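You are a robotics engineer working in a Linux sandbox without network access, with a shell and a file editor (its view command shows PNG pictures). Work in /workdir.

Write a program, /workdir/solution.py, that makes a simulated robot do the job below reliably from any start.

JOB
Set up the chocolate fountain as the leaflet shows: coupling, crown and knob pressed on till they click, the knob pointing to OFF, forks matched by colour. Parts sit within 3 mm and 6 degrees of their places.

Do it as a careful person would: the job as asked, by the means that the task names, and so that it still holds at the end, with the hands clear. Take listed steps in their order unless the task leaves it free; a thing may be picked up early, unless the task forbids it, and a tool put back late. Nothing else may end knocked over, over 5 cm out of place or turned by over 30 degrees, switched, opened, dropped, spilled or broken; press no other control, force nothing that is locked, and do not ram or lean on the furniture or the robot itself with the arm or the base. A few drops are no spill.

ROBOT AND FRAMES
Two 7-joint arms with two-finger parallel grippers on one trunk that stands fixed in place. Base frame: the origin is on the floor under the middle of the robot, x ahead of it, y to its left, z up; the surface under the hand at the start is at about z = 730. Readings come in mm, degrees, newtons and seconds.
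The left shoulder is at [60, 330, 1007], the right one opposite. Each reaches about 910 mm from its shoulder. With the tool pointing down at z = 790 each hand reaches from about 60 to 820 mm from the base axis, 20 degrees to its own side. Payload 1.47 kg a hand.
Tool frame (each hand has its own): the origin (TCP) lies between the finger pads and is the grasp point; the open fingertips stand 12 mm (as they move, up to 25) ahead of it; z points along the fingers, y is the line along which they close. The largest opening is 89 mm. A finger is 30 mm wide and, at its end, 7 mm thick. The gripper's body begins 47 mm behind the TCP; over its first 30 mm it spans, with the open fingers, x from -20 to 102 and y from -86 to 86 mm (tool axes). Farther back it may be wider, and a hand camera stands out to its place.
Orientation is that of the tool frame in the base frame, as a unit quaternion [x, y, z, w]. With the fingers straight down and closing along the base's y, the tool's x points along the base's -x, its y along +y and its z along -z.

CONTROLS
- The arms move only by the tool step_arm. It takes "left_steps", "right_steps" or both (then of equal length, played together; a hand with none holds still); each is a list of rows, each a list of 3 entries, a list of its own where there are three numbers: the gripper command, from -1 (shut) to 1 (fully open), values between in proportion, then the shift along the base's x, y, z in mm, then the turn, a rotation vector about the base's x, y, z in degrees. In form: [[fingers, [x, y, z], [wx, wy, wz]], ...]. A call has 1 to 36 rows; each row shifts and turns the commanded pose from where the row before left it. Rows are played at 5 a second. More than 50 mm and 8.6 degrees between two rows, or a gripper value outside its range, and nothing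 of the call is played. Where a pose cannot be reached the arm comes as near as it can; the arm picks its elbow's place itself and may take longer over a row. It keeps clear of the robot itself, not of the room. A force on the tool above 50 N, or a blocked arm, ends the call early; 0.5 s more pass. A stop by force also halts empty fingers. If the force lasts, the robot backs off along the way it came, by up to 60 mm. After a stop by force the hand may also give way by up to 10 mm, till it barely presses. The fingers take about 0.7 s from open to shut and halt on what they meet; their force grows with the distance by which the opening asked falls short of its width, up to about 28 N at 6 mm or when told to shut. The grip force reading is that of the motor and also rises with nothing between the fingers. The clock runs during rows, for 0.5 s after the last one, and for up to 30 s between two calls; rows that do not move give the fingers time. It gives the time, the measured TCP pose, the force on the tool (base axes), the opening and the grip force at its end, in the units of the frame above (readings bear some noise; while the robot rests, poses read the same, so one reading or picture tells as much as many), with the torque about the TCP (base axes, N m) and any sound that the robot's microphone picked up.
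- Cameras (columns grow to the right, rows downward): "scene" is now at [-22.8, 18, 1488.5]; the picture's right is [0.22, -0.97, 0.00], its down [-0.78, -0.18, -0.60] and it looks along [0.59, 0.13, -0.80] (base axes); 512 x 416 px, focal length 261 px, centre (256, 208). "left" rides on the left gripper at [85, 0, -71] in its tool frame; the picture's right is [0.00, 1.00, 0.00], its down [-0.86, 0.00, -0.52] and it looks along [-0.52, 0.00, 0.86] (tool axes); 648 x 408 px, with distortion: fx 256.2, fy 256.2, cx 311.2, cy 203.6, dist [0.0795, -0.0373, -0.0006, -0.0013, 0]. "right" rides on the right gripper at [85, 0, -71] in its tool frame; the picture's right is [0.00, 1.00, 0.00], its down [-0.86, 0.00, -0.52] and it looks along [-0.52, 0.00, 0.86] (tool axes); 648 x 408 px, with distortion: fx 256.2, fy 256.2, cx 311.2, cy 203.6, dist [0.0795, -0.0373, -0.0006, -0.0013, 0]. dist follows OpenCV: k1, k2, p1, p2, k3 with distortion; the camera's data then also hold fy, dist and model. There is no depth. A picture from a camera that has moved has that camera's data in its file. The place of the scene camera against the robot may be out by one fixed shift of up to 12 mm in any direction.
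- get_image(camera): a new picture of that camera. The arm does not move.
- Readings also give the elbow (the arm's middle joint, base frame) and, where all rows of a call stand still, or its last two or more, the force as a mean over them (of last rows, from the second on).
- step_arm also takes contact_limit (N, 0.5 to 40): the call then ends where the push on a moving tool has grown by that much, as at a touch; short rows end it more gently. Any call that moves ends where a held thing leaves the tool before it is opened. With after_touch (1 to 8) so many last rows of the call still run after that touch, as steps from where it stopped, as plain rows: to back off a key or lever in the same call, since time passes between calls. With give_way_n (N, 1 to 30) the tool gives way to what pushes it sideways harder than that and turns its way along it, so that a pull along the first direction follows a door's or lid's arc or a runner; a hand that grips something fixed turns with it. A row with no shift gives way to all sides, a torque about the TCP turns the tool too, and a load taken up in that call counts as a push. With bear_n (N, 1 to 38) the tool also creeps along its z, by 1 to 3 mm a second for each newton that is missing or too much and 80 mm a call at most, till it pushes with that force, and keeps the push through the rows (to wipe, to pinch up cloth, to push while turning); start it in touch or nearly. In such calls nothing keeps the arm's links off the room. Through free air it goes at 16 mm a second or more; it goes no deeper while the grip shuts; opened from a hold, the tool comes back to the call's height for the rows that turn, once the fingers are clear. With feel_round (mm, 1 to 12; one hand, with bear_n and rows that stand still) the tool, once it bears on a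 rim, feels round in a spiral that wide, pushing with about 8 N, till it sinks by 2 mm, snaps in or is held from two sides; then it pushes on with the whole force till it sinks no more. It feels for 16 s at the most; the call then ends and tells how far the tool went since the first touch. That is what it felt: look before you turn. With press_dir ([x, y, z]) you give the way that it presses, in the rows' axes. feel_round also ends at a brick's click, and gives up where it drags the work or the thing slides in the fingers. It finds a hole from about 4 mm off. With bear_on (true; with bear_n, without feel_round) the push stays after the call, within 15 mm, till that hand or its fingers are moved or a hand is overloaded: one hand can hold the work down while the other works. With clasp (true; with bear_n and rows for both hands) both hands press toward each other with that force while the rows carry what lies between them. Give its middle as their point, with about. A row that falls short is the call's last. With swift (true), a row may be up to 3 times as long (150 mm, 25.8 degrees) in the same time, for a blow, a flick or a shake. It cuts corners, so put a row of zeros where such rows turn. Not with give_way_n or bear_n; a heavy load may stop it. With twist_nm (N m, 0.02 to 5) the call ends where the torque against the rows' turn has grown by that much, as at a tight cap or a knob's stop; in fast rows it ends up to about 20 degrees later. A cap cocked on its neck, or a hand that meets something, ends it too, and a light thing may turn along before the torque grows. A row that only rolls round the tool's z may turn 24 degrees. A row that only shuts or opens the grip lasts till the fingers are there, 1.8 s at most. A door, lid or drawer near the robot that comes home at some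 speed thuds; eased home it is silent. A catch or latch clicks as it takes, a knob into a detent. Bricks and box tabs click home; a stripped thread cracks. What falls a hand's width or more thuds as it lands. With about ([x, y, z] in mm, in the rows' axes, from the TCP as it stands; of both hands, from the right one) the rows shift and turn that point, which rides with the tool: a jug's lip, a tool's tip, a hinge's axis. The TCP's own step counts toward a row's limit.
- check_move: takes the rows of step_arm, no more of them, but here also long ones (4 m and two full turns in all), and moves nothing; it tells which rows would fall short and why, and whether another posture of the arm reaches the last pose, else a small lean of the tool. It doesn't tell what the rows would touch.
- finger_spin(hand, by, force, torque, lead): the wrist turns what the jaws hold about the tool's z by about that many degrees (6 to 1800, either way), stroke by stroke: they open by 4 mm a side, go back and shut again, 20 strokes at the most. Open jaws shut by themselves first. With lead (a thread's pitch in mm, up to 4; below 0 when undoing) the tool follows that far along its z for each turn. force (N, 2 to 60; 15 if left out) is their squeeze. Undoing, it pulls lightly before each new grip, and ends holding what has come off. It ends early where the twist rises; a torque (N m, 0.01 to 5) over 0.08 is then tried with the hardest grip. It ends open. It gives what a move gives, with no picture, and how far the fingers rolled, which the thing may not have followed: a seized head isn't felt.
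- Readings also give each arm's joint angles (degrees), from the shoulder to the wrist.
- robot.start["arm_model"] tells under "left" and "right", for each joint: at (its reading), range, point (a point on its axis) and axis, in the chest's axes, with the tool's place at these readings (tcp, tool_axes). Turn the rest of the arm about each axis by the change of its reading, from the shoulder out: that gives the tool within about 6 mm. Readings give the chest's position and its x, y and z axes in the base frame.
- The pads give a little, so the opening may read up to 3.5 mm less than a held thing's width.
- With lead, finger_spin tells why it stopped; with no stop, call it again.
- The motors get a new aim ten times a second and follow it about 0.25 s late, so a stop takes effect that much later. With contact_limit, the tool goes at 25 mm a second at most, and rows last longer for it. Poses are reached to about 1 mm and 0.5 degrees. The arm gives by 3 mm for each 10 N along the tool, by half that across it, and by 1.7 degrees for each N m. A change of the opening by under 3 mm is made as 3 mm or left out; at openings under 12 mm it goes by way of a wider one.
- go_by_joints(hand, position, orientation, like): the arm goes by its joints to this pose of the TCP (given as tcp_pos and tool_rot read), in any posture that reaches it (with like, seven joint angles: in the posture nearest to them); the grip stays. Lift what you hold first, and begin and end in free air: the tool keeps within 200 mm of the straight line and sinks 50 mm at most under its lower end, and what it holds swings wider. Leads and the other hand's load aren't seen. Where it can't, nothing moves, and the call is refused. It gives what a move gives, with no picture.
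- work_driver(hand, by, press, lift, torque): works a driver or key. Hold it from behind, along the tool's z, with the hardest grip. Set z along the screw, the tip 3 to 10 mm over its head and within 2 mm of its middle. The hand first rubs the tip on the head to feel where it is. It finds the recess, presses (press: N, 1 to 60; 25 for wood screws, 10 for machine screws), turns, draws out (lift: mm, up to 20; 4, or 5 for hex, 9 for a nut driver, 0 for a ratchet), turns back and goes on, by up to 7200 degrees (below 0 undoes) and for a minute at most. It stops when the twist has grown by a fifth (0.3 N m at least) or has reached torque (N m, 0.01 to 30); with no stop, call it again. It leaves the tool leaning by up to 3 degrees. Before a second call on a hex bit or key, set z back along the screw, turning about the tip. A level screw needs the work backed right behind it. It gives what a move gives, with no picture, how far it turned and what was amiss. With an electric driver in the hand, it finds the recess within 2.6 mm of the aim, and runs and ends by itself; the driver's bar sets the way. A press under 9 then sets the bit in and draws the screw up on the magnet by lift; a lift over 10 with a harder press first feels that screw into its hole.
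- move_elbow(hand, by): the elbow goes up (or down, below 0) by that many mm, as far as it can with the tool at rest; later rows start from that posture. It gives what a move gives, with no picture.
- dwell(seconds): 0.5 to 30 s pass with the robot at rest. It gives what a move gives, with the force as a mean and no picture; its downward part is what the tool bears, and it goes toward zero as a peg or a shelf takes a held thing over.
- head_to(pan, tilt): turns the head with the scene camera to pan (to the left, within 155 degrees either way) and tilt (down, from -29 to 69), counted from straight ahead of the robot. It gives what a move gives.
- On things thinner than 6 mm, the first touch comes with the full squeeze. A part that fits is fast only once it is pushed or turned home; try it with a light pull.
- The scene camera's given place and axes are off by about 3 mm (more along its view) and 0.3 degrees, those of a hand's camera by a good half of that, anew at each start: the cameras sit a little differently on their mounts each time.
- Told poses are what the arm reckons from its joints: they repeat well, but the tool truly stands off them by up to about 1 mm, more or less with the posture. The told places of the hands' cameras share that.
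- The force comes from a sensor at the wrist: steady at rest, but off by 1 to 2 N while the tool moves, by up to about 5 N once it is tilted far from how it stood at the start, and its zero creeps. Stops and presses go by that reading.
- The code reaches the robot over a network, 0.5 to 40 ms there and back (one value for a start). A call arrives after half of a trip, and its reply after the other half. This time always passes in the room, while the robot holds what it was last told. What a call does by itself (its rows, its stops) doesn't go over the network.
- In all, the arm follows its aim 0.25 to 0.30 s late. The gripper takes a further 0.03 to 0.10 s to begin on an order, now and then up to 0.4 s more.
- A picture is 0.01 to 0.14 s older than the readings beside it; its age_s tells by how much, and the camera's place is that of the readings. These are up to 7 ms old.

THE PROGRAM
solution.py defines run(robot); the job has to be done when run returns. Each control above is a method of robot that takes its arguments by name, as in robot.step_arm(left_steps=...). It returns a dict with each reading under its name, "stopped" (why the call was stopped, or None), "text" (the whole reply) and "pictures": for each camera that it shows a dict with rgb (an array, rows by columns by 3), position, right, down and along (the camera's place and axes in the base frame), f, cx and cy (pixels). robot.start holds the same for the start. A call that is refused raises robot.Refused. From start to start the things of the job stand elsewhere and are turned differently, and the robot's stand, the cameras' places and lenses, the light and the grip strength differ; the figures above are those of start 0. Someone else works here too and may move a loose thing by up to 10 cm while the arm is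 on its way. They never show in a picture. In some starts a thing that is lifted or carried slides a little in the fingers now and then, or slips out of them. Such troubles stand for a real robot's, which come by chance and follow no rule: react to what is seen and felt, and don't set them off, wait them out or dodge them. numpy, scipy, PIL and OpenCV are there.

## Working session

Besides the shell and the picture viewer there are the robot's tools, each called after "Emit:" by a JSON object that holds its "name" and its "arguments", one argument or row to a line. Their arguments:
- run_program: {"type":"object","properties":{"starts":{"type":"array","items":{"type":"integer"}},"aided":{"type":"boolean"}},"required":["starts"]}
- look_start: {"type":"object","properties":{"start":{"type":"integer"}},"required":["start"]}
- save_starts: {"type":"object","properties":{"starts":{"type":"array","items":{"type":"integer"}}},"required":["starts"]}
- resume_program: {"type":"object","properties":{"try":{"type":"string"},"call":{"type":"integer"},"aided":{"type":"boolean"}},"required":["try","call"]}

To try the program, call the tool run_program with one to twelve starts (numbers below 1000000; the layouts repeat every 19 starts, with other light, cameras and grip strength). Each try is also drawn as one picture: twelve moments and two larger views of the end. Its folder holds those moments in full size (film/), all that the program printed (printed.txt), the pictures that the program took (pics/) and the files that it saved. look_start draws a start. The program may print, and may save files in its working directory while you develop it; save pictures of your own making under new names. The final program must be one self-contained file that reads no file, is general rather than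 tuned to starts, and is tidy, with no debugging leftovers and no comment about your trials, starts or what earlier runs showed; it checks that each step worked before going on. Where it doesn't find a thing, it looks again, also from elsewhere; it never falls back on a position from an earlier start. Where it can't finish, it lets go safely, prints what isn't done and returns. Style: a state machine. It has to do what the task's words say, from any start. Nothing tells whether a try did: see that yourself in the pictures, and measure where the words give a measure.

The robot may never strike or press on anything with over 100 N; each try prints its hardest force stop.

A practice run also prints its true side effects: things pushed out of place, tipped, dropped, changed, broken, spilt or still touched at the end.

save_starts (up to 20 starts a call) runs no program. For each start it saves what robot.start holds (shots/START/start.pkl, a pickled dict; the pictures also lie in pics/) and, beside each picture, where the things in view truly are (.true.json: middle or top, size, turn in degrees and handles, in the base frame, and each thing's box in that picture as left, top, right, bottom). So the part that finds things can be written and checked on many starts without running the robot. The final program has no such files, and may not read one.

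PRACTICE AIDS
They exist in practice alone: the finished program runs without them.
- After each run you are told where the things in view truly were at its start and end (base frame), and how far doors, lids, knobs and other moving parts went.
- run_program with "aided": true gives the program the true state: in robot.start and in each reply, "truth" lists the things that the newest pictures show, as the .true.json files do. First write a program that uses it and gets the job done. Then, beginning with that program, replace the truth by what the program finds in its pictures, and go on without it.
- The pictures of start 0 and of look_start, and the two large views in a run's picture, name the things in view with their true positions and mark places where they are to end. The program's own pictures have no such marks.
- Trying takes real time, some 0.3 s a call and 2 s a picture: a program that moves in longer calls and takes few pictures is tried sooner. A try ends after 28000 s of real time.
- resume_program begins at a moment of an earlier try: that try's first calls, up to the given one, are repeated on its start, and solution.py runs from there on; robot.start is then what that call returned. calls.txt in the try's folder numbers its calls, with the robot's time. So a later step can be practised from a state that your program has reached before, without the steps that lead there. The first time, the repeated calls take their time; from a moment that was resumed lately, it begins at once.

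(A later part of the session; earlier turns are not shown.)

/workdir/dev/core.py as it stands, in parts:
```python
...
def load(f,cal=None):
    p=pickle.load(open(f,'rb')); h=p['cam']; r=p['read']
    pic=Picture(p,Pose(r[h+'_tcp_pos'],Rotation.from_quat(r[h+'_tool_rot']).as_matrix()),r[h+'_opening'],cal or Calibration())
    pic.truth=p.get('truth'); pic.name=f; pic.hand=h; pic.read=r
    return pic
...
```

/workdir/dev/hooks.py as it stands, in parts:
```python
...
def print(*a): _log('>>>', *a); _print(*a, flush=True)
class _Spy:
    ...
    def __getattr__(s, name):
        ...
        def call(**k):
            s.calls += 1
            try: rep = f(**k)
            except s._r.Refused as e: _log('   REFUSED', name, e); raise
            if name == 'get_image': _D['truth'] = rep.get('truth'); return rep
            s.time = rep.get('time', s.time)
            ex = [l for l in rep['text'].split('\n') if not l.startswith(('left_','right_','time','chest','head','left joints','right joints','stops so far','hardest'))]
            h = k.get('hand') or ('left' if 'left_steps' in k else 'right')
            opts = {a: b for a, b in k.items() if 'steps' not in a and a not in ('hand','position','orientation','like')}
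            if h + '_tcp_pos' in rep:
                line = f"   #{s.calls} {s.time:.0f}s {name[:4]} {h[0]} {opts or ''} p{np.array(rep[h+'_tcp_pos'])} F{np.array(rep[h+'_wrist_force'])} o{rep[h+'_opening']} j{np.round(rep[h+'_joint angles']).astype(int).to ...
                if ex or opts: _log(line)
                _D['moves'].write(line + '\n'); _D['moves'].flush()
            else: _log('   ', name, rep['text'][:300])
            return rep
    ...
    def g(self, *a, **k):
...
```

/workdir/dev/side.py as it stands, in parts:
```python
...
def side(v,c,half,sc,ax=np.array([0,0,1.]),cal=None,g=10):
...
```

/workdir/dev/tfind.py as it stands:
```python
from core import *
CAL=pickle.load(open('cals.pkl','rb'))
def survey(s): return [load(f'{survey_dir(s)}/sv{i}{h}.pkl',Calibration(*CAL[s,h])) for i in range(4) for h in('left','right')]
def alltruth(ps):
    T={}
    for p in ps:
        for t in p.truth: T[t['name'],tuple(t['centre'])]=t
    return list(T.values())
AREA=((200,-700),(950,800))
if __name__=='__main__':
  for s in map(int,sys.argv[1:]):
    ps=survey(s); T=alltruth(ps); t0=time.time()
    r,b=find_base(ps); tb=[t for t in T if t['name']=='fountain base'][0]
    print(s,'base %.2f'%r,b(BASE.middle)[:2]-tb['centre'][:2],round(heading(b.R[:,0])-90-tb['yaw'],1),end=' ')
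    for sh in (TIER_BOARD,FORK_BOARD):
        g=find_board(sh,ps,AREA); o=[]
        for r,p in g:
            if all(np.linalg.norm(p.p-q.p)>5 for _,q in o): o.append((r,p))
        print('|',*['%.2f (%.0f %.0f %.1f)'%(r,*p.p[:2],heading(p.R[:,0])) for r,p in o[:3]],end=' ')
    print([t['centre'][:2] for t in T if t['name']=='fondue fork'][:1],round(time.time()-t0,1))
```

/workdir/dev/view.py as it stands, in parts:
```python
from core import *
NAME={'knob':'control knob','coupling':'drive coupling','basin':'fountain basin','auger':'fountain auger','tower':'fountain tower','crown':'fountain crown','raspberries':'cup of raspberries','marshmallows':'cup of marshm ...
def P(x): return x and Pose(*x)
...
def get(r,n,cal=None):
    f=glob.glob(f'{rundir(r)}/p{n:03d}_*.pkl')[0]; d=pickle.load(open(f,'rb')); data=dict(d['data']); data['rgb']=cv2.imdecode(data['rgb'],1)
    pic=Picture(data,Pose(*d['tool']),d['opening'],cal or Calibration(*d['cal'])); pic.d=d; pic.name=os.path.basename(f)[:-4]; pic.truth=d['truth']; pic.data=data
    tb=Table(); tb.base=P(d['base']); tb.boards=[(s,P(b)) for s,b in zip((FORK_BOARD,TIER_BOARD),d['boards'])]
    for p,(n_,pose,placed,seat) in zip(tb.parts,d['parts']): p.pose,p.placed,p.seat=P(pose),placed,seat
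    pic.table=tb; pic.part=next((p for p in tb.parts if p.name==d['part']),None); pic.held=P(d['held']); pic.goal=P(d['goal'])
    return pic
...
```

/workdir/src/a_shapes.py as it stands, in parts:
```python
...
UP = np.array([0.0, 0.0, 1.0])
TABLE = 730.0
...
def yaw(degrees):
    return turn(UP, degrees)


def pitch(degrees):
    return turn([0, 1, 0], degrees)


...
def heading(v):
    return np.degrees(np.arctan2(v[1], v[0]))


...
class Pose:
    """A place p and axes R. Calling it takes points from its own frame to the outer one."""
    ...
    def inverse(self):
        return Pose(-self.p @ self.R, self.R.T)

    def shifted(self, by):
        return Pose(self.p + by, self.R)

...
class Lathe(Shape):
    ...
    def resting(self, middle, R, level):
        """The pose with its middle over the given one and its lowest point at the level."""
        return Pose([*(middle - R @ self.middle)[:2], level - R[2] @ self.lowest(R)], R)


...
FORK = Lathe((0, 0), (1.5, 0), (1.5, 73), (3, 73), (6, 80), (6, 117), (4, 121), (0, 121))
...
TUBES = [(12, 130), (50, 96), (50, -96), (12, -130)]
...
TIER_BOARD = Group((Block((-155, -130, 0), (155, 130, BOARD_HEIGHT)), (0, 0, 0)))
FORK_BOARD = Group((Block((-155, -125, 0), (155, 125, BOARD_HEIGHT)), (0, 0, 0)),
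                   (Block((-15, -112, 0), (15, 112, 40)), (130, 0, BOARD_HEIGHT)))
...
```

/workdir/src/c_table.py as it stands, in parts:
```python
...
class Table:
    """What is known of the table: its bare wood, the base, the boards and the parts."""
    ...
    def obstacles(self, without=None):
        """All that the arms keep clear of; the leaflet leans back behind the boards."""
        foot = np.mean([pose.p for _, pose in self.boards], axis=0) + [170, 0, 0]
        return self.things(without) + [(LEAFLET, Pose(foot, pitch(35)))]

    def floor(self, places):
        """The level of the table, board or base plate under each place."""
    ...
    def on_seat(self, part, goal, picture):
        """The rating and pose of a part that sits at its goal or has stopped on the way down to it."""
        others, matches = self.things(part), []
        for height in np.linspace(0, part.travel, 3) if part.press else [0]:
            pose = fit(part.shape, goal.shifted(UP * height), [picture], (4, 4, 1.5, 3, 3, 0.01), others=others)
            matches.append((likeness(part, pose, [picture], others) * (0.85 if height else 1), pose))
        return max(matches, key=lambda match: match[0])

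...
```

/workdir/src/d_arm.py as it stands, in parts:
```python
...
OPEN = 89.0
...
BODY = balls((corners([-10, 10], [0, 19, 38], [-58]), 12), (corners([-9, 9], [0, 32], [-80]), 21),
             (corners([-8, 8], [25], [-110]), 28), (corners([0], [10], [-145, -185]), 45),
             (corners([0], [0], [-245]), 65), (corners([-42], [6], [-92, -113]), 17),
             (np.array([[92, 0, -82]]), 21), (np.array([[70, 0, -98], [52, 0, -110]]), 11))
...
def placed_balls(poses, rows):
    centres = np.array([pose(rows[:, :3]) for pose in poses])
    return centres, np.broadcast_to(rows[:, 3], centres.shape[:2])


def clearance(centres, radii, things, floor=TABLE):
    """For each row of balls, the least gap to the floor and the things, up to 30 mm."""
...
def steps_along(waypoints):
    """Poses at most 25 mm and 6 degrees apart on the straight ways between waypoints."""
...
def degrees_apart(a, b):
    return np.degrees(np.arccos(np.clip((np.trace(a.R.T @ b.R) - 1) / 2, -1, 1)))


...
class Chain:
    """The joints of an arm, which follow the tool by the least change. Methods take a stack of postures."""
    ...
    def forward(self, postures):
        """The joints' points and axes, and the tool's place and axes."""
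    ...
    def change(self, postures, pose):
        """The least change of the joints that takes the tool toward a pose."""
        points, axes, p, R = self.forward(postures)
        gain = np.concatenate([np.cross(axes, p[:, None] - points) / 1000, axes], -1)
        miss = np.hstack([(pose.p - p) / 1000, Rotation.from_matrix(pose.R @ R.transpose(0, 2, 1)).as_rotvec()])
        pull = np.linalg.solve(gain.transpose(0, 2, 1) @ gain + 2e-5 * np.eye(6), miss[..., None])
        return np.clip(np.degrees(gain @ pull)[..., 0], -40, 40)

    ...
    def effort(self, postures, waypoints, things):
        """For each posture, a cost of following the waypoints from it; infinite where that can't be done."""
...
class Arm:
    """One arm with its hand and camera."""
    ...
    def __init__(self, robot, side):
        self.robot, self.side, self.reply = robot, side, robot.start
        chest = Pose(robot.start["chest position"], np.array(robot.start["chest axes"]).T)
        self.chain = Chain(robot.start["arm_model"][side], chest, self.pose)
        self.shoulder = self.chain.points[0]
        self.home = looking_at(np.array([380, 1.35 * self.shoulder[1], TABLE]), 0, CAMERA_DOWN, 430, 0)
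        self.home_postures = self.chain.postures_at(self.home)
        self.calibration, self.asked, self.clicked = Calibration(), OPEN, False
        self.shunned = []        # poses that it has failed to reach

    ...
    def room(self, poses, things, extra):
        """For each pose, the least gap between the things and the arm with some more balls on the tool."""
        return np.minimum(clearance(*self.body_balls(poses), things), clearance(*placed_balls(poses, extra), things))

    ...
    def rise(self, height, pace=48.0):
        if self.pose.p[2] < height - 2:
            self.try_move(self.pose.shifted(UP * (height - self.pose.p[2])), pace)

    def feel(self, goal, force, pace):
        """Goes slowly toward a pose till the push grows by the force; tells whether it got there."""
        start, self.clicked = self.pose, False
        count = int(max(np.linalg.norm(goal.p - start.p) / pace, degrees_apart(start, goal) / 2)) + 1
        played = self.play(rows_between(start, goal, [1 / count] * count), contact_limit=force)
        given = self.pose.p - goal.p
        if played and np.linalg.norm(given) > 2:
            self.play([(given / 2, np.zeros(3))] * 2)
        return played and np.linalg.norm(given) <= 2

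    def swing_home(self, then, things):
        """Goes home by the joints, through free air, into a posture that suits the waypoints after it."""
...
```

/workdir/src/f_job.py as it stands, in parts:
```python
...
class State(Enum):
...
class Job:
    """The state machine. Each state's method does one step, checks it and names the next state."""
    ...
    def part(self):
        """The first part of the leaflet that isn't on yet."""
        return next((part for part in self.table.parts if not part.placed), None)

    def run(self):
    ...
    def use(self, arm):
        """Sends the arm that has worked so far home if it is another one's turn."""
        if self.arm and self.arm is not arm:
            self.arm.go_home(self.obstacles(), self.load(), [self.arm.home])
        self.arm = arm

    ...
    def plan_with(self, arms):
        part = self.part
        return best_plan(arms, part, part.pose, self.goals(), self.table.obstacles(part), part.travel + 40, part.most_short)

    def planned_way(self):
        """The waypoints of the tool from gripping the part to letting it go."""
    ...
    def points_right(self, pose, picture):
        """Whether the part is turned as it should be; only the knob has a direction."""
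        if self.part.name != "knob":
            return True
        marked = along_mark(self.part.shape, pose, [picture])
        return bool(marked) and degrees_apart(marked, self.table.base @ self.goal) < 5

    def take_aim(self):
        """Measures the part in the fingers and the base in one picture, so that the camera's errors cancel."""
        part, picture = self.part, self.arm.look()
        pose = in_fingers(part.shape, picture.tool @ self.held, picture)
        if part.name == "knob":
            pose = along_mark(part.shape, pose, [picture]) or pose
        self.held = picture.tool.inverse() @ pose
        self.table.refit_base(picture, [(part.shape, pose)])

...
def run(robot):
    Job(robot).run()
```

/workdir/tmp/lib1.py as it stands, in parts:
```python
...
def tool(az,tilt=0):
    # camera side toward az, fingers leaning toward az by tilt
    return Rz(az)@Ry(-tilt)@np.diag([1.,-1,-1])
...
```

View /workdir/tmp/a.png

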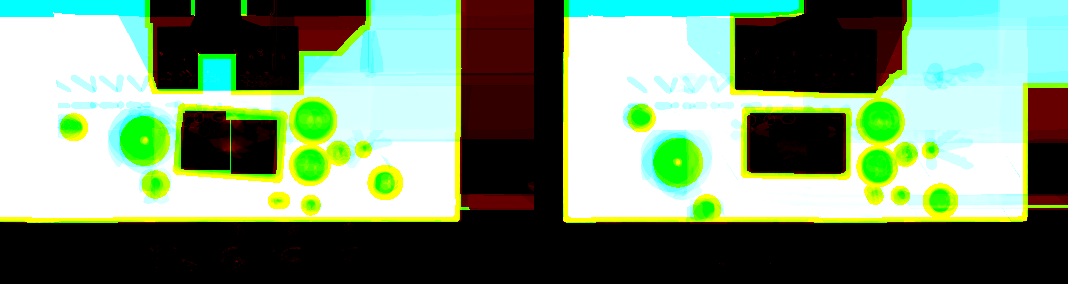

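```bash
cd /workdir/dev; cat > fake.py <<'EOF'
# kinematic stand-in for the robot: tests the planning and motion logic offline
from core import *
NAME={'knob':'control knob','coupling':'drive coupling','basin':'fountain basin','auger':'fountain auger','tower':'fountain tower','crown':'fountain crown','raspberries':'cup of raspberries','marshmallows':'cup of marshmallows'}
class Fake:
    class Refused(Exception): pass
    def __init__(s,k):
        s.start=dict(pickle.load(open(f'/workdir/shots/{k}/start.pkl','rb'))); s.t=0; s.swings=0; s.short=0
        chest=Pose(s.start['chest position'],np.array(s.start['chest axes']).T); s.q={}; s.ch={}; s.o={}
        for h in ('left','right'):
            s.ch[h]=Chain(s.start['arm_model'][h],chest,Pose(s.start[h+'_tcp_pos'],Rotation.from_quat(s.start[h+'_tool_rot']).as_matrix())); s.q[h]=np.array(s.start[h+'_joint angles'],float); s.o[h]=89.
        s.width=0; s.watch=None
    def pose(s,h,q=None):
        _,_,p,R=s.ch[h].forward((s.q[h] if q is None else q)[None]); return Pose(p[0],R[0])
    def reply(s,text='',stopped=None):
        r=dict(text=text,stopped=stopped,time=s.t)
        for h in s.q:
            P=s.pose(h); r[h+'_tcp_pos']=P.p; r[h+'_tool_rot']=Rotation.from_matrix(P.R).as_quat(); r[h+'_joint angles']=s.q[h]; r[h+'_opening']=s.o[h]
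        return r
    def sim(s,h,rows,watch=None):
        q=s.q[h].copy(); P=s.pose(h); ch=s.ch[h]; ok=True
        for f,sh,sp in rows:
            N=Pose(P.p+sh,Rotation.from_rotvec(sp,degrees=True).as_matrix()@P.R)
            for X in steps_along([P,N])[1:]+[N]:
                q=np.clip(q+ch.change(q[None],X)[0],*ch.limits.T)
            P=N; A=s.pose(h,q)
            if watch: watch(h,A,q)
            if np.linalg.norm(A.p-P.p)>4 or degrees_apart(A,P)>2.5: ok=False
        return q,ok
    def step_arm(s,left_steps=None,right_steps=None,**o):
        h='left' if left_steps else 'right'; rows=left_steps or right_steps
        assert 1<=len(rows)<=36 and all(np.linalg.norm(r[1])<=50 and np.linalg.norm(r[2])<=8.6 and -1<=r[0]<=1 for r in rows),rows
        s.q[h],ok=s.sim(h,rows,s.watch); s.t+=len(rows)/5+.5; s.short+=not ok
        s.o[h]=max((rows[-1][0]+1)*44.5,s.width)
        return s.reply('heard: snap' if o.get('contact_limit',0)>13 else '')
    def check_move(s,left_steps=None,right_steps=None):
        h='left' if left_steps else 'right'; rows=left_steps or right_steps
        assert len(rows)<=36
        return dict(text='every row is in reach' if s.sim(h,rows)[1] else 'would fall short')
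    def go_by_joints(s,hand,position,orientation,like):
        q=np.array(like,float); P=Pose(position,Rotation.from_quat(orientation).as_matrix())
        for _ in range(5): q=q+s.ch[hand].change(q[None],P)[0]
        s.q[hand]=q; s.swings+=1; s.t+=3; return s.reply()
def set_arm(job,rb,h,q):
    rb.q[h]=np.array(q,float); a=job.arms[h=='right']; a.reply=rb.reply(); return a
def why(ch,q,way,things):
    track=[q[None]]
    for pose in steps_along(way): track.append(track[-1]+ch.change(track[-1],pose))
    track=np.array(track)[:,0]; sp=np.abs(np.diff(track,axis=0)); m=np.minimum(track-ch.limits[:,0],ch.limits[:,1]-track)
    j=ch.forward(track)[0]; e,w=j[:,3],j[:,5]; fa=e[:,None]+np.linspace(0,1,5)[:,None]*(w-e)[:,None]; room=clearance(fa,np.full(fa.shape[:2],60.),things)
    return f'n{len(track)} speed {sp.max():.0f}@{sp.max(1).argmax()} j{sp.max(0).argmax()+1} margin {m.min():.0f}@{m.min(1).argmin()} j{m.min(0).argmin()+1} room {room.min():.0f}@{room.argmin()} cost {ch.effort(q[None],way,things)[0]:.1f}'
EOF
cat > t1.py <<'EOF'
from view import *
import fake
from fake import Fake,set_arm,why
import core
rb=Fake(12); job=Job(rb); pic=get('13_12',21); job.table=pic.table; part=job.part
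arm=job.arm=set_arm(job,rb,'left',[159, -37, -107, 138, -101, 29, 79])
job.plan=job.plan_with([arm]); job.goal=job.table.base.inverse()@job.plan.goal
way=job.planned_way(); tool=way[0]; goal=tool.shifted(UP*40); th=job.obstacles()
for w in way: print(w.p,heading(w.R[:,0]))
route=arm.route(arm.pose,goal,th,job.load()); print(why(arm.chain,arm.posture,[*route,*way],th))
anew=[*arm.route(arm.home,goal,th,job.load()),*way]
for q in arm.home_postures: print(q.round().astype(int).tolist(),why(arm.chain,q,anew,th))
print(why(arm.chain,np.array([-153, 79, 144, 154, -42, 70, 13.]),anew,th))
EOF
OMP_NUM_THREADS=1 timeout 550 python3 t1.py
```

```text
[376.3  -83.06 767.78] -18.0434892273556
[376.3  -83.06 795.78] -18.0434892273556
[376.3  -83.06 840.78] -18.0434892273556
[501.51 163.61 840.78] -61.82098007870771
[501.51 163.61 815.23] -61.82098007870771
[501.51 163.61 784.23] -61.82098007870771
n33 speed 15@23 j7 margin -11@12 j1 room 30@0 cost inf
[-67, -29, 15, 132, -143, -61, 114] n50 speed 16@35 j7 margin -3@33 j7 room 30@0 cost inf
[-107, -83, 31, 149, 65, 107, -81] n50 speed 8@39 j7 margin -56@29 j2 room -70@29 cost inf
[-91, -74, 29, 151, 58, 91, -74] n50 speed 8@38 j7 margin -28@29 j2 room -21@29 cost inf
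[-140, 88, 142, 152, -52, 81, 21] n50 speed 40@39 j1 margin -53@42 j3 room 30@0 cost inf
[-76, -67, 24, 152, 51, 79, -67] n50 speed 9@35 j7 margin -9@29 j2 room 30@0 cost inf
[34, -84, -37, 153, -48, 76, 17] n50 speed 40@40 j1 margin 8@11 j4 room 30@0 cost inf
[-63, -63, 19, 154, 43, 71, -60] n50 speed 10@34 j7 margin 7@29 j2 room 30@0 cost 9.2
[-87, -34, 27, 134, -134, -68, 103] n50 speed 14@34 j7 margin 0@29 j7 room 30@0 cost inf
[23, -76, -34, 154, -38, 67, 9] n50 speed 39@40 j7 margin 6@12 j4 room 30@0 cost inf
[68, 85, -149, 149, 67, 111, -83] n50 speed 8@40 j7 margin -57@29 j2 room -72@29 cost inf
[-124, 57, 142, 134, 133, -69, -149] n50 speed 36@39 j7 margin -72@45 j3 room 30@0 cost inf
[-121, -90, 30, 148, 70, 120, -86] n50 speed 8@41 j7 margin -60@29 j2 room -73@29 cost inf
[-45, -59, 8, 155, 30, 62, -49] n50 speed 13@34 j7 margin 9@11 j4 room 30@0 cost 7.9
[13, -70, -30, 155, -29, 61, 1] n50 speed 40@39 j1 margin -22@42 j3 room 30@0 cost inf
[-54, -28, 8, 131, -149, -58, 121] n50 speed 15@35 j7 margin -6@33 j7 room 30@0 cost inf
[83, 77, -150, 150, 61, 97, -77] n50 speed 8@38 j7 margin -37@29 j2 room -47@29 cost inf
[-32, -59, 0, 156, 19, 57, -39] n50 speed 21@40 j1 margin 7@11 j4 room 30@0 cost 8.7
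[2, -66, -24, 156, -18, 57, -9] n50 speed 40@40 j5 margin -36@42 j3 room 30@0 cost inf
[58, -59, -38, 134, 131, -70, -147] n50 speed 35@39 j7 margin -21@45 j7 room 30@0 cost inf
[-20, -60, -9, 157, 7, 55, -29] n50 speed 40@40 j1 margin -7@42 j3 room 30@0 cost inf
[-10, -62, -16, 157, -4, 55, -20] n50 speed 40@40 j5 margin -19@42 j3 room 30@0 cost inf
[92, 34, -152, 134, -133, -68, 103] n50 speed 14@34 j7 margin 0@29 j7 room 30@0 cost inf
[95, 71, -153, 151, 55, 86, -71] n50 speed 9@37 j7 margin -18@29 j2 room 4@29 cost inf
[49, -94, -37, 151, -57, 89, 26] n50 speed 40@39 j3 margin 10@11 j4 room 30@0 cost inf
[79, 39, -146, 135, -127, -75, 95] n50 speed 13@33 j7 margin -0@45 j6 room 30@0 cost inf
[-102, -40, 35, 135, -127, -75, 95] n50 speed 13@33 j7 margin -1@45 j6 room 30@0 cost inf
[42, 99, -153, 147, 75, 137, -92] n50 speed 9@11 j7 margin -59@29 j2 room -73@29 cost inf
[-123, 100, 145, 150, -61, 97, 30] n50 speed 21@22 j1 margin 11@11 j4 room 30@0 cost 5.2
[47, -51, -37, 132, 140, -63, -157] n50 speed 30@39 j7 margin -12@45 j7 room 30@0 cost inf
[-38, -27, -2, 130, -157, -55, 130] n50 speed 13@39 j1 margin -10@33 j7 room 30@0 cost inf
[111, 65, -158, 153, 47, 75, -63] n50 speed 10@34 j7 margin 1@29 j2 room 30@0 cost inf
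[-159, 75, 146, 154, -37, 66, 8] n50 speed 31@40 j7 margin -86@42 j3 room 30@0 cost inf
[60, -102, -35, 150, -62, 100, 31] n50 speed 15@40 j7 margin -10@29 j1 room 30@0 cost inf
[-144, -102, 24, 146, 76, 143, -94] n50 speed 9@10 j7 margin -61@29 j2 room -73@29 cost inf
[-138, 48, 143, 132, 145, -60, -163] n50 speed 22@40 j7 margin -85@45 j3 room 30@0 cost inf
[110, 30, -163, 132, -142, -62, 113] n50 speed 16@35 j7 margin -2@33 j7 room 30@0 cost inf
[25, 106, -160, 146, 78, 153, -97] n50 speed 10@9 j7 margin -59@29 j2 room -73@29 cost inf
[-115, -47, 40, 137, -121, -84, 88] n50 speed 12@33 j7 margin -12@45 j6 room 30@0 cost inf
[-110, 108, 149, 149, -66, 109, 35] n50 speed 11@41 j7 margin 10@4 j2 room 30@0 cost 4.4
[-23, -28, -11, 129, -165, -53, 140] n50 speed 17@39 j1 margin -17@33 j7 room 30@0 cost inf
[127, 61, -167, 155, 36, 65, -54] n50 speed 11@34 j7 margin 8@1 j3 room 30@0 cost 8.6
[10, 110, -167, 144, 80, 167, -102] n50 speed 13@8 j7 margin -59@29 j2 room -73@29 cost inf
[167, 61, 166, 157, -1, 55, -22] n50 speed 40@40 j5 margin -195@42 j3 room 30@0 cost inf
[71, -108, -31, 149, -67, 110, 36] n50 speed 11@41 j7 margin 0@29 j1 room 30@0 cost inf
[60, 50, -139, 137, -118, -88, 85] n50 speed 11@33 j7 margin -16@45 j6 room 30@0 cost inf
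[-102, 74, 143, 137, 118, -88, -131] n50 speed 31@39 j1 margin -63@45 j3 room 30@0 cost inf
[-169, 70, 150, 156, -27, 60, -1] n50 speed 40@39 j1 margin -204@42 j3 room 30@0 cost inf
[79, -75, -37, 138, 118, -89, -131] n50 speed 31@39 j1 margin -29@45 j7 room 30@0 cost inf
[14, -35, -29, 129, 169, -52, 169] n50 speed 27@39 j1 margin -55@29 j7 room 30@0 cost inf
[-98, 114, 155, 148, -70, 121, 40] n50 speed 10@41 j7 margin 3@5 j2 room 30@0 cost inf
[153, 28, 171, 129, -163, -54, 137] n50 speed 16@39 j1 margin -158@49 j3 room 30@0 cost inf
[157, 60, 173, 157, 10, 55, -32] n50 speed 40@40 j1 margin -184@41 j3 room 30@0 cost inf
[85, -115, -24, 148, -71, 123, 41] n50 speed 9@40 j7 margin -1@5 j2 room 30@0 cost inf
[-161, 37, 149, 129, 165, -53, 174] n50 speed 30@39 j1 margin -215@45 j3 room 30@0 cost inf
n50 speed 40@40 j1 margin -100@42 j3 room 30@0 cost inf
```

```bash
cd /workdir; grep -n "go_by" runs/013_start12/calls.txt | head -12 | cut -c1-300; grep -h "go_b" runs/013_start*/moves.txt | cut -c1-120 | awk '{print $4, $(NF-6),$(NF-5),$(NF-4),$(NF-3),$(NF-2),$(NF-1),$NF}' | sort | awk 'NR%3==0' | head -70; grep -c REFUSED runs/013_start*/log.txt
```

```text
4:4 7.7 s go_by_joints
5:5 10.7 s go_by_joints
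33:33 73.4 s go_by_joints
39:39 89.8 s go_by_joints
42:42 93.5 s go_by_joints
49:49 107.0 s go_by_joints
56:56 120.8 s go_by_joints
112:112 212.1 s go_by_joints
223:223 590.1 s go_by_joints
l j[-10, -62, -16, 157, -4, 55, -20]
l j[-147, 83, 143, 153, -47, 74, 17]
l j[-20, -60, -9, 157, 7, 55, -29]
l j[-20, -60, -9, 157, 7, 55, -29]
l j[-20, -60, -9, 157, 7, 55, -29]
l j[-31, -59, -1, 156, 17, 57, -38]
l j[-31, -59, -1, 156, 18, 57, -38]
l j[-7, -63, -18, 157, -7, 55, -17]
l j[-7, -63, -18, 157, -8, 55, -17]
l j[-7, -63, -18, 157, -8, 55, -17]
l j[-8, -62, -18, 157, -7, 55, -18]
l j[10, -70, -29, 156, -26, 60, -1]
l j[11, -70, -29, 155, -27, 61, 0]
l j[11, -70, -29, 156, -27, 60, 0]
l j[11, -70, -30, 156, -27, 60, -1]
l j[2, -66, -24, 156, -17, 57, -9]
l j[2, -66, -24, 156, -18, 57, -9]
l j[21, -75, -34, 154, -37, 66, 8]
l j[21, -75, -34, 154, -37, 66, 8]
l j[21, -75, -34, 155, -37, 66, 8]
l j[21, -75, -34, 155, -37, 66, 8]
l j[22, -76, -34, 154, -37, 66, 8]
l j[31, -82, -37, 153, -45, 73, 15]
l j[31, -82, -37, 153, -46, 73, 15]
l j[40, -88, -38, 152, -52, 81, 22]
r j[-10, -62, -16, 157, -4, 55, -20]
r j[-138, 89, 142, 152, -53, 83, 22]
r j[-139, 88, 143, 152, -52, 82, 22]
r j[-143, 86, 142, 152, -50, 78, 19]
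r j[-150, 82, 143, 154, -45, 73, 15]
r j[-152, 80, 144, 154, -43, 71, 13]
r j[-19, -60, -9, 157, 6, 55, -28]
r j[-20, -60, -9, 157, 7, 55, -29]
r j[-20, -60, -9, 157, 7, 55, -29]
r j[-21, -60, -8, 157, 7, 55, -29]
r j[-21, -60, -8, 157, 8, 55, -30]
r j[-32, -59, -1, 156, 19, 57, -39]
r j[-99, -39, 33, 135, -128, -74, 96]
r j[11, -70, -29, 156, -27, 60, -1]
r j[11, -70, -29, 156, -27, 60, -1]
r j[11, -70, -30, 155, -27, 60, -1]
r j[2, -66, -24, 156, -17, 57, -9]
runs/013_start12/log.txt:1
runs/013_start13/log.txt:0
runs/013_start14/log.txt:0
runs/013_start3/log.txt:8
runs/013_start4/log.txt:0
runs/013_start5/log.txt:0
runs/013_start6/log.txt:0
runs/013_start7/log.txt:8
```

```bash
cd /workdir; grep -h -B1 -A1 REFUSED runs/013_start3/log.txt | cut -c1-200 | head -12; awk '{n=substr($1,2)+0} n>=305 && n<=328' runs/013_start3/moves.txt | cut -c1-200;  awk '{n=substr($1,2)+0} n>=272 && n<=295' runs/013_start7/moves.txt | cut -c1-200
```

```text
CARRY large tier [#181 p45 318s real 698s]
   REFUSED go_by_joints it found no way there; nothing moved
   REFUSED go_by_joints it found no way there; nothing moved
   REFUSED go_by_joints it found no way there; nothing moved
   REFUSED go_by_joints it found no way there; nothing moved
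   REFUSED go_by_joints it found no way there; nothing moved
   REFUSED go_by_joints it found no way there; nothing moved
   REFUSED go_by_joints it found no way there; nothing moved
   REFUSED go_by_joints it found no way there; nothing moved
   aim held [-18.3  -0.1  24.7] [ 44.9   0.2 -35.6] [530.5 102.4 954.1] t0.2 err[ 0.5 -0.6  1.1] tt0 base[598.9  57.2 731.4] -3.8 err[ 0.5 -0.3]
   #305 509s step l  p[546.2 175.  799.5] F[-0.1  0.  -1.2] o54.3 j[145, -25, -132, 132, -57, 18, 41] 
   #306 512s step l {'contact_limit': 4.0} p[546.3 174.4 783.7] F[-0.2  0.   0.1] o54.3 j[148, -28, -135, 131, -60, 17, 44] ['stopped in row 13 (left hand): TOUCH']
   #307 513s step l  p[546.3 174.4 783.7] F[-0.1 -0.2 -0.1] o66.3 j[148, -28, -135, 131, -60, 17, 44] 
   #308 514s step l  p[546.  174.7 821.9] F[-0.1 -0.2 -0.4] o66.3 j[138, -24, -124, 133, -50, 20, 35] 
   #309 516s step l  p[496.9 142.7 837.3] F[-0.2 -0.4 -0.6] o88.4 j[152, -9, -138, 142, -83, 3, 76] 
   #311 520s step l  p[ 343.   445.8 1054.7] F[-0.2 -0.3 -0.4] o88.4 j[126, 61, -166, 155, 37, 66, -55] 
   #312 526s go_b l  p[ 343.7  445.5 1054.9] F[-0.2 -0.2 -0.4] o88.4 j[11, -70, -30, 156, -27, 60, -1] 
   #313 526s step r  p[ 343.9 -445.3 1055.2] F[ 0.1 -0.7 -0.1] o88.9 j[-139, 88, 142, 152, -52, 82, 22] 
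   #314 527s go_b r  p[ 343.9 -445.3 1055.2] F[ 0.1 -0.6 -0.1] o88.9 j[-139, 88, 142, 152, -52, 82, 22] 
   #315 528s step r  p[ 343.9 -445.1 1095.9] F[ 0.3 -0.5 -0.1] o88.9 j[-136, 84, 147, 145, -48, 84, 22] 
   #316 534s step r  p[324.8 287.3 826.7] F[ 0.1 -0.6 -0.1] o88.9 j[18, 52, 52, 101, -47, 23, -6] 
   #318 537s step r  p[363.8 270.2 827.6] F[-0.1 -0.6 -0.2] o88.9 j[52, 36, 15, 99, -56, 27, 74] 
   #320 539s step r  p[367.9 325.8 803.8] F[ 0.2 -0.6 -0.5] o88.9 j[56, 50, 17, 80, -49, 38, 70] 
   #323 540s step r  p[367.7 326.7 798.2] F[ 0.  -0.4  0. ] o66.8 j[56, 50, 16, 79, -49, 37, 71] 
   #324 542s step r {'contact_limit': 6} p[367.3 326.7 773.3] F[ 0.  -0.5  0. ] o66.8 j[57, 53, 15, 79, -51, 35, 73] 
   #325 544s step r  p[367.3 326.7 773.4] F[ 0.  -0.4  0. ] o54.3 j[57, 53, 15, 79, -51, 35, 73] 
   #326 546s step r  p[367.3 326.9 801.3] F[ 0.3 -0.3 -0.9] o54.3 j[56, 50, 16, 80, -49, 37, 71] 
   #327 547s step r  p[367.2 326.8 830.9] F[ 0.4 -0.2 -0.6] o54.3 j[56, 47, 17, 80, -47, 40, 68] 
   #328 552s step r  p[483.1 -75.1 832. ] F[ 0.5 -0.2 -0.6] o54.3 j[24, 10, -1, 141, -64, -2, 60] 
   #272 480s step l  p[581.8  67.7 965.5] F[-0.8 -1.2  0.5] o53.2 j[-20, 13, 48, 113, -7, 39, -11] 
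   #273 482s step l  p[528.8  44.9 970.7] F[-1.  -1.4  0.2] o88.7 j[-18, -3, 50, 131, -2, 20, 7] 
   #275 486s step l  p[ 343.3  446.  1054.8] F[ 0.3 -0.6 -0.3] o88.7 j[-25, -60, -5, 157, 12, 56, -33] 
   #276 487s go_b l  p[ 343.2  445.9 1055.4] F[ 0.1 -0.9 -0.7] o88.7 j[-31, -59, -1, 156, 17, 57, -38] 
   #277 488s step r  p[ 343.7 -445.4 1055.6] F[ 0.  -0.2  0.6] o88.7 j[-152, 80, 144, 154, -43, 71, 14] 
   #278 489s go_b r  p[ 343.6 -445.6 1055.7] F[0.  0.1 0.9] o88.7 j[-150, 81, 144, 154, -45, 72, 15] 
   #279 490s step r  p[ 343.3 -445.  1095.6] F[0.  0.  0.5] o88.7 j[-147, 78, 148, 147, -41, 76, 15] 
   #280 493s step r  p[ 562.8 -229.6  817.4] F[0.1 0.  0.6] o88.7 j[-132, -16, 144, 135, -52, 12, 89] 
   #282 497s step r  p[ 343.6 -445.5 1055.9] F[0.2 0.  0.5] o88.7 j[-151, 81, 144, 154, -44, 72, 14] 
   #283 497s go_b r  p[ 343.8 -445.5 1055.6] F[ 0.1 -0.1  0.6] o88.7 j[-151, 80, 144, 154, -44, 71, 14] 
   #284 500s step r  p[ 572.  -343.7  818. ] F[0.1 0.1 0.7] o88.7 j[-85, 57, 74, 132, -75, 28, 4] 
   #286 502s step r  p[ 575.9 -286.8  797.1] F[0.2 0.  0.6] o88.7 j[-74, 54, 69, 131, -88, 24, 27] 
   #289 504s step r  p[ 574.7 -288.   791.3] F[0.2 0.  0.7] o56.8 j[-73, 54, 68, 130, -88, 25, 28] 
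   #290 505s step r {'contact_limit': 6} p[ 575.5 -288.   771.9] F[0.1 0.3 0.7] o56.8 j[-71, 56, 65, 129, -93, 23, 30] 
   #291 507s step r  p[ 575.5 -288.   771.9] F[0.3 0.  0.6] o44.8 j[-71, 56, 65, 129, -93, 23, 30] 
   #292 509s step r  p[ 575.3 -288.1  800.3] F[0.2 0.1 0.3] o44.8 j[-74, 53, 69, 131, -86, 24, 26] 
   #293 510s step r  p[ 575.1 -288.3  814.3] F[ 0.1 -0.1  0.3] o44.8 j[-76, 53, 72, 132, -83, 26, 24] 
   #294 514s step r  p[541.8  41.  973.7] F[0.1 0.  0.3] o44.8 j[-33, 40, 84, 112, -65, 46, 45] 
```

```bash
cd /workdir/dev; python3 -c "
import json
for t in json.load(open('../shots/12/pics/000_scene.true.json'))['things']: print(t)
" | cut -c1-220; cat tparts.py | head -24; ls ../shots
```

```text
{'name': 'fountain base', 'centre': [569.0, 159.0, 766.0], 'size': [300.0, 185.0, 72.0], 'yaw': -95.0, 'tilt': 0, 'foot_top_z': [730.0, 802.0], 'box': [178, 173, 268, 230]}
{'name': 'fountain basin', 'centre': [576.0, 415.0, 759.0], 'size': [156.0, 156.0, 39.0], 'yaw': -92.0, 'tilt': 0, 'foot_top_z': [740.0, 779.0], 'box': [131, 176, 176, 210]}
{'name': 'fountain auger', 'centre': [550.0, -240.0, 796.0], 'size': [22.0, 22.0, 112.0], 'yaw': -90.0, 'tilt': 0, 'foot_top_z': [740.0, 852.0], 'box': [331, 192, 346, 216]}
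{'name': 'fountain tower', 'centre': [825.0, -257.0, 753.0], 'size': [50.0, 50.0, 125.0], 'yaw': 152.0, 'tilt': 96, 'foot_top_z': [720.0, 786.0]}
{'name': 'large tier', 'centre': [635.0, -90.0, 753.0], 'size': [116.0, 116.0, 26.0], 'yaw': -90.0, 'tilt': 0, 'foot_top_z': [740.0, 766.0], 'box': [277, 182, 307, 205]}
{'name': 'middle tier', 'centre': [502.0, -80.0, 753.0], 'size': [96.0, 96.0, 26.0], 'yaw': -90.0, 'tilt': 0, 'foot_top_z': [740.0, 766.0], 'box': [276, 210, 304, 233]}
{'name': 'small tier', 'centre': [450.0, -307.0, 749.0], 'size': [76.0, 76.0, 26.0], 'yaw': -143.0, 'tilt': 9, 'foot_top_z': [728.0, 770.0], 'box': [346, 229, 369, 249]}
{'name': 'cup of raspberries', 'centre': [618.0, 628.0, 751.0], 'size': [55.0, 55.0, 43.0], 'yaw': -3.0, 'tilt': 0, 'foot_top_z': [730.0, 773.0], 'box': [95, 178, 113, 194]}
{'name': 'cup of marshmallows', 'centre': [445.0, 383.0, 761.0], 'size': [55.0, 55.0, 43.0], 'yaw': -104.0, 'tilt': 0, 'foot_top_z': [740.0, 783.0], 'box': [143, 216, 162, 234]}
{'name': 'fondue fork', 'centre': [679.0, 442.0, 801.0], 'size': [12.0, 12.0, 121.0], 'yaw': -90.0, 'tilt': 3, 'foot_top_z': [740.0, 861.0]}
{'name': 'fondue fork', 'centre': [679.0, 554.0, 801.0], 'size': [12.0, 12.0, 121.0], 'yaw': -90.0, 'tilt': 3, 'foot_top_z': [740.0, 861.0]}
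{'name': 'fondue fork', 'centre': [679.0, 386.0, 801.0], 'size': [12.0, 12.0, 121.0], 'yaw': -90.0, 'tilt': 3, 'foot_top_z': [740.0, 861.0], 'box': [162, 155, 170, 172]}
{'name': 'fondue fork', 'centre': [679.0, 498.0, 801.0], 'size': [12.0, 12.0, 121.0], 'yaw': -90.0, 'tilt': 3, 'foot_top_z': [740.0, 861.0], 'box': [131, 154, 141, 171]}
{'name': 'drive coupling', 'centre': [396.0, 12.0, 740.0], 'size': [21.0, 21.0, 28.0], 'yaw': 179.0, 'tilt': 90, 'foot_top_z': [730.0, 751.0], 'box': [258, 243, 267, 250]}
{'name': 'fountain crown', 'centre': [538.0, -165.0, 749.0], 'size': [45.0, 45.0, 18.0], 'yaw': -90.0, 'tilt': 0, 'foot_top_z': [740.0, 758.0], 'box': [308, 207, 321, 219]}
{'name': 'control knob', 'centre': [382.0, -83.0, 744.0], 'size': [29.0, 29.0, 18.0], 'yaw': -49.0, 'tilt': 25, 'foot_top_z': [727.0, 761.0], 'box': [287, 247, 297, 257]}
from tfind import *
NAME={'knob':'control knob','coupling':'drive coupling','basin':'fountain basin','auger':'fountain auger','tower':'fountain tower','crown':'fountain crown','raspberries':'cup of raspberries','marshmallows':'cup of marshmallows'}
def true_of(part,T):
    if 'fork' in part.name:
        F=sorted([t for t in T if t['name']=='fondue fork'],key=lambda t:t['centre'][1]); k=['green','red','blue','yellow'].index(part.name.split()[0])
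        return F[k] if len(F)==4 else None
    return ([t for t in T if t['name']==NAME.get(part.name,part.name)]+[None])[0]
def fixtures(s,ps):
    f=f'fix{s}.pkl'
    if not os.path.exists(f):
        b=find_base(ps)[1]; fb=find_board(FORK_BOARD,ps,AREA)[0][1]; tb=[p for r,p in find_board(TIER_BOARD,ps,AREA) if np.linalg.norm(p.p-fb.p)>200 and np.linalg.norm(p.p-b.p)>200][0]
        pickle.dump([(p.p,p.R) for p in (b,fb,tb)],open(f,'wb'))
    return [(sh,Pose(*p)) for sh,p in zip((BASE,FORK_BOARD,TIER_BOARD),pickle.load(open(f,'rb')))]
LYING=[yaw(a)@pitch(90) for a in range(0,360,15)]
if __name__=='__main__':
  for s in map(int,sys.argv[1:]):
    ps=survey(s); T=alltruth(ps); fx=fixtures(s,ps); t0=time.time()
    def floor(P):
        z=np.full(len(P),TABLE)
        for sh,p in fx: 
            b=sh.members[0][0]; z=np.where(b.distance(p.local(P*[1,1,0]+UP*(TABLE+5)))<0,TABLE+b.high[2],z)
        return z
    line_=f'{s} '
    ground=np.stack(np.meshgrid(np.arange(200,950,3.),np.arange(-700,800,3.),[0.],indexing='ij'),-1)[:,:,0]; ground[...,2]=floor(ground.reshape(-1,3)).reshape(ground.shape[:2])
0
1
10
11
12
13
14
15
16
17
18
2
3
4
5
6
7
8
9
```

```bash
cd /workdir/dev; cat > tfake.py <<'EOF'
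# runs the whole job on the kinematic stand-in, with the vision replaced by the layout
import core
from fake import *
def layout(k,rng=None):
    T=json.load(open(f'/workdir/shots/{k}/pics/000_scene.true.json'))['things']; by=lambda n:[t for t in T if t['name']==n]
    tb=Table(); b=by('fountain base')[0]; R=yaw(b['yaw']+90); tb.base=Pose(np.r_[b['centre'][:2],TABLE]+R@[22.5,0,0],R)
    au=np.array(by('fountain auger')[0]['centre']); F=sorted(by('fondue fork'),key=lambda t:t['centre'][1]); dy=np.mean([f['centre'][1] for f in F]) if len(F)==4 else au[1]+710
    tb.boards=[(FORK_BOARD,Pose([au[0],dy,TABLE])),(TIER_BOARD,Pose([au[0],au[1]+95,TABLE]))]
    tb.wood[:]=(tb.grid[...,0]>au[0]-190)&(tb.grid[...,1]>au[1]-260)&(tb.grid[...,1]<dy+300)&(tb.grid[...,0]<au[0]+400)
    for p in tb.parts:
        if p.shape is FORK:
            j=['green','red','blue','yellow'].index(p.colour); p.pose=Pose([au[0]+130,dy-84+56*j,740],pitch(2)); p.seat=(*dict(red=TUBES[0],yellow=TUBES[1],green=TUBES[2],blue=TUBES[3])[p.colour],20); continue
        t=by(NAME.get(p.name,p.name)); 
        if not t: t=[dict(centre=[au[0]-150,au[1]-100,740],tilt=0,yaw=0)]; print('(no',p.name,')')
        t=t[0]; c=np.array(t['centre'],float); az=rng.uniform(0,360) if rng else t['yaw']
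        if t['tilt']>60: R=yaw(az)@pitch(min(p.shape.lying_tilts,key=lambda a:abs(a-t['tilt'])))
        elif t['tilt']>3:
            n=min(tb.boards,key=lambda b:np.linalg.norm(b[1].p-c)); d=(c-n[1].p)[:2]/n[0].members[0][0].half[:2]; d=np.sign(d)*(np.abs(d)==np.abs(d).max()); R=yaw(heading(d))@pitch(t['tilt'])@yaw(az)
        else: R=yaw(az)
        p.pose=p.shape.resting(c,R,TABLE if 3<t['tilt']<=60 else tb.floor(c[None])[0])
    return tb
class FJ(Job):
    def survey(s):
        s.use(None)
        for arm in s.arms: arm.grip(OPEN); arm.rise(1070); arm.swing_home([arm.home],[])
        for p in s.table.parts: p.pose=p.pose or s.true[p.name]
        return State.FIND
    def search(s): s.part.pose=s.true[s.part.name]; return State.FIND
    def pick(s):
        s.rb.width=0; g=Arm.grip
        def grip(a,o): s.rb.width=s.plan.grasp.width-1 if o==0 else 0; g(a,o)
        Arm.grip=grip; s.log.append(f'{s.part.name[:3]}:{s.plan.arm.side[0]}{s.plan.cost:.0f}'+('' if s.goal else '*'))
        try: return super().pick()
        finally: Arm.grip=g
    def let_go(s):
        s.rb.width=0; super().let_go(); s.true[s.part.name]=s.part.pose
class Pic:
    def __init__(s,tool): s.tool=tool
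G=core.__dict__
def stub():
    Arm.look=lambda a:Pic(a.pose)
    G['fit']=lambda shape,pose,*a,**k:pose; G['likeness']=lambda *a:.7; G['in_fingers']=lambda sh,pose,pic:pose; G['along_mark']=lambda sh,pose,pics:pose
    Table.match=lambda t,part,guess,*a,**k:(.7,guess); Table.refit_base=lambda *a:None; Table.on_seat=lambda t,part,goal,pic:(.7,goal)
def play(k,seed=0,change=None):
    rb=Fake(k); job=FJ(rb); job.rb=rb; job.table=layout(k,np.random.default_rng(seed) if seed else None); job.log=[]
    if change: change(job)
    job.true={p.name:p.pose for p in job.table.parts}; G['print']=lambda *a:job.log.append('<'+' '.join(a)+'>')
    low=[99,'']
    def watch(h,P,q):
        th=job.table.obstacles(job.part); j=rb.ch[h].forward(q[None])[0][0]; fa=(j[3]+np.linspace(0,1,5)[:,None]*(j[5]-j[3]))[None]
        r=min(clearance(*placed_balls([P],BODY),th)[0],clearance(fa,np.full((1,5),60.),th)[0])
        if r<low[0]: low[:]=r,job.part and job.part.name
    rb.watch=watch; t0=time.time(); job.run(); del G['print']
    print(k,seed,f'{rb.t:.0f}s sw{rb.swings} short{rb.short} gap{low[0]:.0f}@{low[1]} real{time.time()-t0:.0f}',' '.join(job.log).replace('<The fountain is set up.>','OK'),flush=True)
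if __name__=='__main__':
    stub()
    for a in sys.argv[1:]: play(*map(int,a.split(':')))
EOF
export OMP_NUM_THREADS=1; (timeout 560 python3 tfake.py 0 1 2 3 4 5 6 7 8 9 > ../tmp/f1.txt 2>&1 &) ; timeout 560 python3 tfake.py 10 11 12 13 14 15 16 17 18; cat ../tmp/f1.txt
```

```text
10 0 665s sw24 short2 gap18@middle tier real14 kno:l2 cou:r10 bas:l2 aug:r0 tow:r1 lar:r4 mid:r3 sma:r3 cro:l2 ras:l2 mar:r1 gre:l0 blu:l0 yel:l0 red:l0 OK
11 0 656s sw18 short4 gap18@middle tier real12 kno:l2 cou:r10 bas:l2 aug:r0 tow:r1 lar:l4 mid:l3 sma:l3 cro:l2 ras:l1 mar:l1 gre:l0 blu:l0 yel:l0 red:l0 OK
12 0 678s sw20 short1 gap17@tower real15 kno:l2 cou:r11 bas:l2 aug:l0 tow:r6 lar:r4 <large tier: the right arm can't take it all the way> lar:l4 mid:l3 sma:l3 cro:r2 ras:l1 mar:r2 gre:l0 blu:l0 yel:l0 red:l0 OK
13 0 648s sw18 short1 gap18@large tier real13 kno:l5 cou:r10 bas:l2 aug:r0 tow:r1 lar:l4 mid:r3 sma:r3 cro:r2 ras:l1 mar:l2 gre:l0 blu:l0 yel:l0 red:l0 OK
14 0 657s sw18 short2 gap18@middle tier real21 kno:l3 cou:r9 bas:l2 aug:l0 tow:r10* tow:r3 lar:r4 mid:l3 sma:r4 cro:l2 ras:l1 mar:l2 gre:l0 blu:l0 yel:l0 red:l0 OK
15 0 622s sw17 short1 gap10@coupling real14 kno:l4 cou:l9 bas:l2 aug:r0 tow:r1 lar:r4 mid:r3 sma:l3 cro:l2 ras:l2 mar:r1 gre:l1 blu:l0 yel:l0 red:l0 OK
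16 0 662s sw16 short3 gap11@coupling real18 kno:l3 cou:l16* cou:r12 bas:l2 aug:l0 tow:r1 lar:r5 mid:l3 sma:l3 cro:l2 ras:l2 mar:r2 gre:l0 blu:l0 yel:l0 red:l0 OK
17 0 651s sw15 short1 gap3@coupling real19 kno:l4 cou:r10* cou:r12 bas:l2 aug:l0 tow:r1 lar:r4 mid:l3 sma:l3 cro:l2 ras:l2 mar:l1 gre:l0 blu:l0 yel:l0 red:l0 OK
18 0 656s sw18 short2 gap17@raspberries real20 kno:l4 cou:r9 bas:l2 aug:l0 tow:l1 lar:r5 mid:r3 sma:r3 cro:l2 ras:l6 mar:r2 gre:l0 blu:l0 yel:l1 red:l1 OK
0 0 623s sw17 short3 gap18@middle tier real13 kno:l2 cou:r9 bas:l2 aug:l0 tow:r1 lar:l4 mid:l3 sma:l3 cro:l2 ras:l2 mar:r1 gre:l0 blu:l0 yel:l0 red:l0 OK
1 0 597s sw12 short1 gap10@coupling real14 kno:l2 cou:l10 bas:l2 aug:r0 tow:r1 lar:r4 mid:r3 sma:l3 cro:l2 ras:l2 mar:l2 gre:l1 blu:l0 yel:l0 red:l0 OK
2 0 631s sw20 short2 gap10@coupling real12 kno:l2 cou:l9 bas:l2 aug:r0 tow:r1 lar:l4 mid:l3 sma:l3 cro:r2 ras:l1 mar:r1 gre:l0 blu:l0 yel:l0 red:l0 OK
3 0 668s sw21 short2 gap18@middle tier real12 kno:l2 cou:l10 bas:l2 aug:r0 tow:l1 lar:l4 mid:l3 sma:r3 cro:r2 ras:l1 mar:r1 gre:l0 blu:l0 yel:l0 red:l0 OK
4 0 646s sw13 short0 gap11@coupling real25 kno:l4 cou:l15* cou:r12 bas:l2 aug:l0 tow:l1 lar:r4 mid:r3 sma:l3 cro:l2 ras:l3 mar:l6 <marshmallows: the left arm can't get there> mar:l6 gre:l0 blu:l0 yel:l1 red:l1 OK
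5 0 616s sw16 short2 gap18@large tier real12 kno:l3 cou:r10 bas:l2 aug:r0 tow:r1 lar:r4 mid:l3 sma:r3 cro:r2 ras:l2 mar:l1 gre:l1 blu:l0 yel:l0 red:l0 OK
6 0 614s sw16 short0 gap10@coupling real12 kno:l2 cou:l9 bas:l2 aug:r0 tow:r1 lar:l4 mid:l3 sma:l3 cro:l2 ras:l1 mar:r1 gre:l0 blu:l0 yel:l0 red:l0 OK
7 0 645s sw18 short1 gap18@middle tier real14 kno:l4 cou:l13 bas:l2 aug:r0 tow:r1 lar:l4 mid:l3 sma:l3 cro:r2 ras:r2 mar:l1 gre:l1 blu:l0 yel:l0 red:l0 OK
8 0 633s sw16 short3 gap14@raspberries real13 kno:l3 cou:r10 bas:l2 aug:l0 tow:r1 lar:l4 mid:l3 sma:l3 cro:l2 ras:l2 mar:r1 gre:l0 blu:l0 yel:l0 red:l0 OK
```

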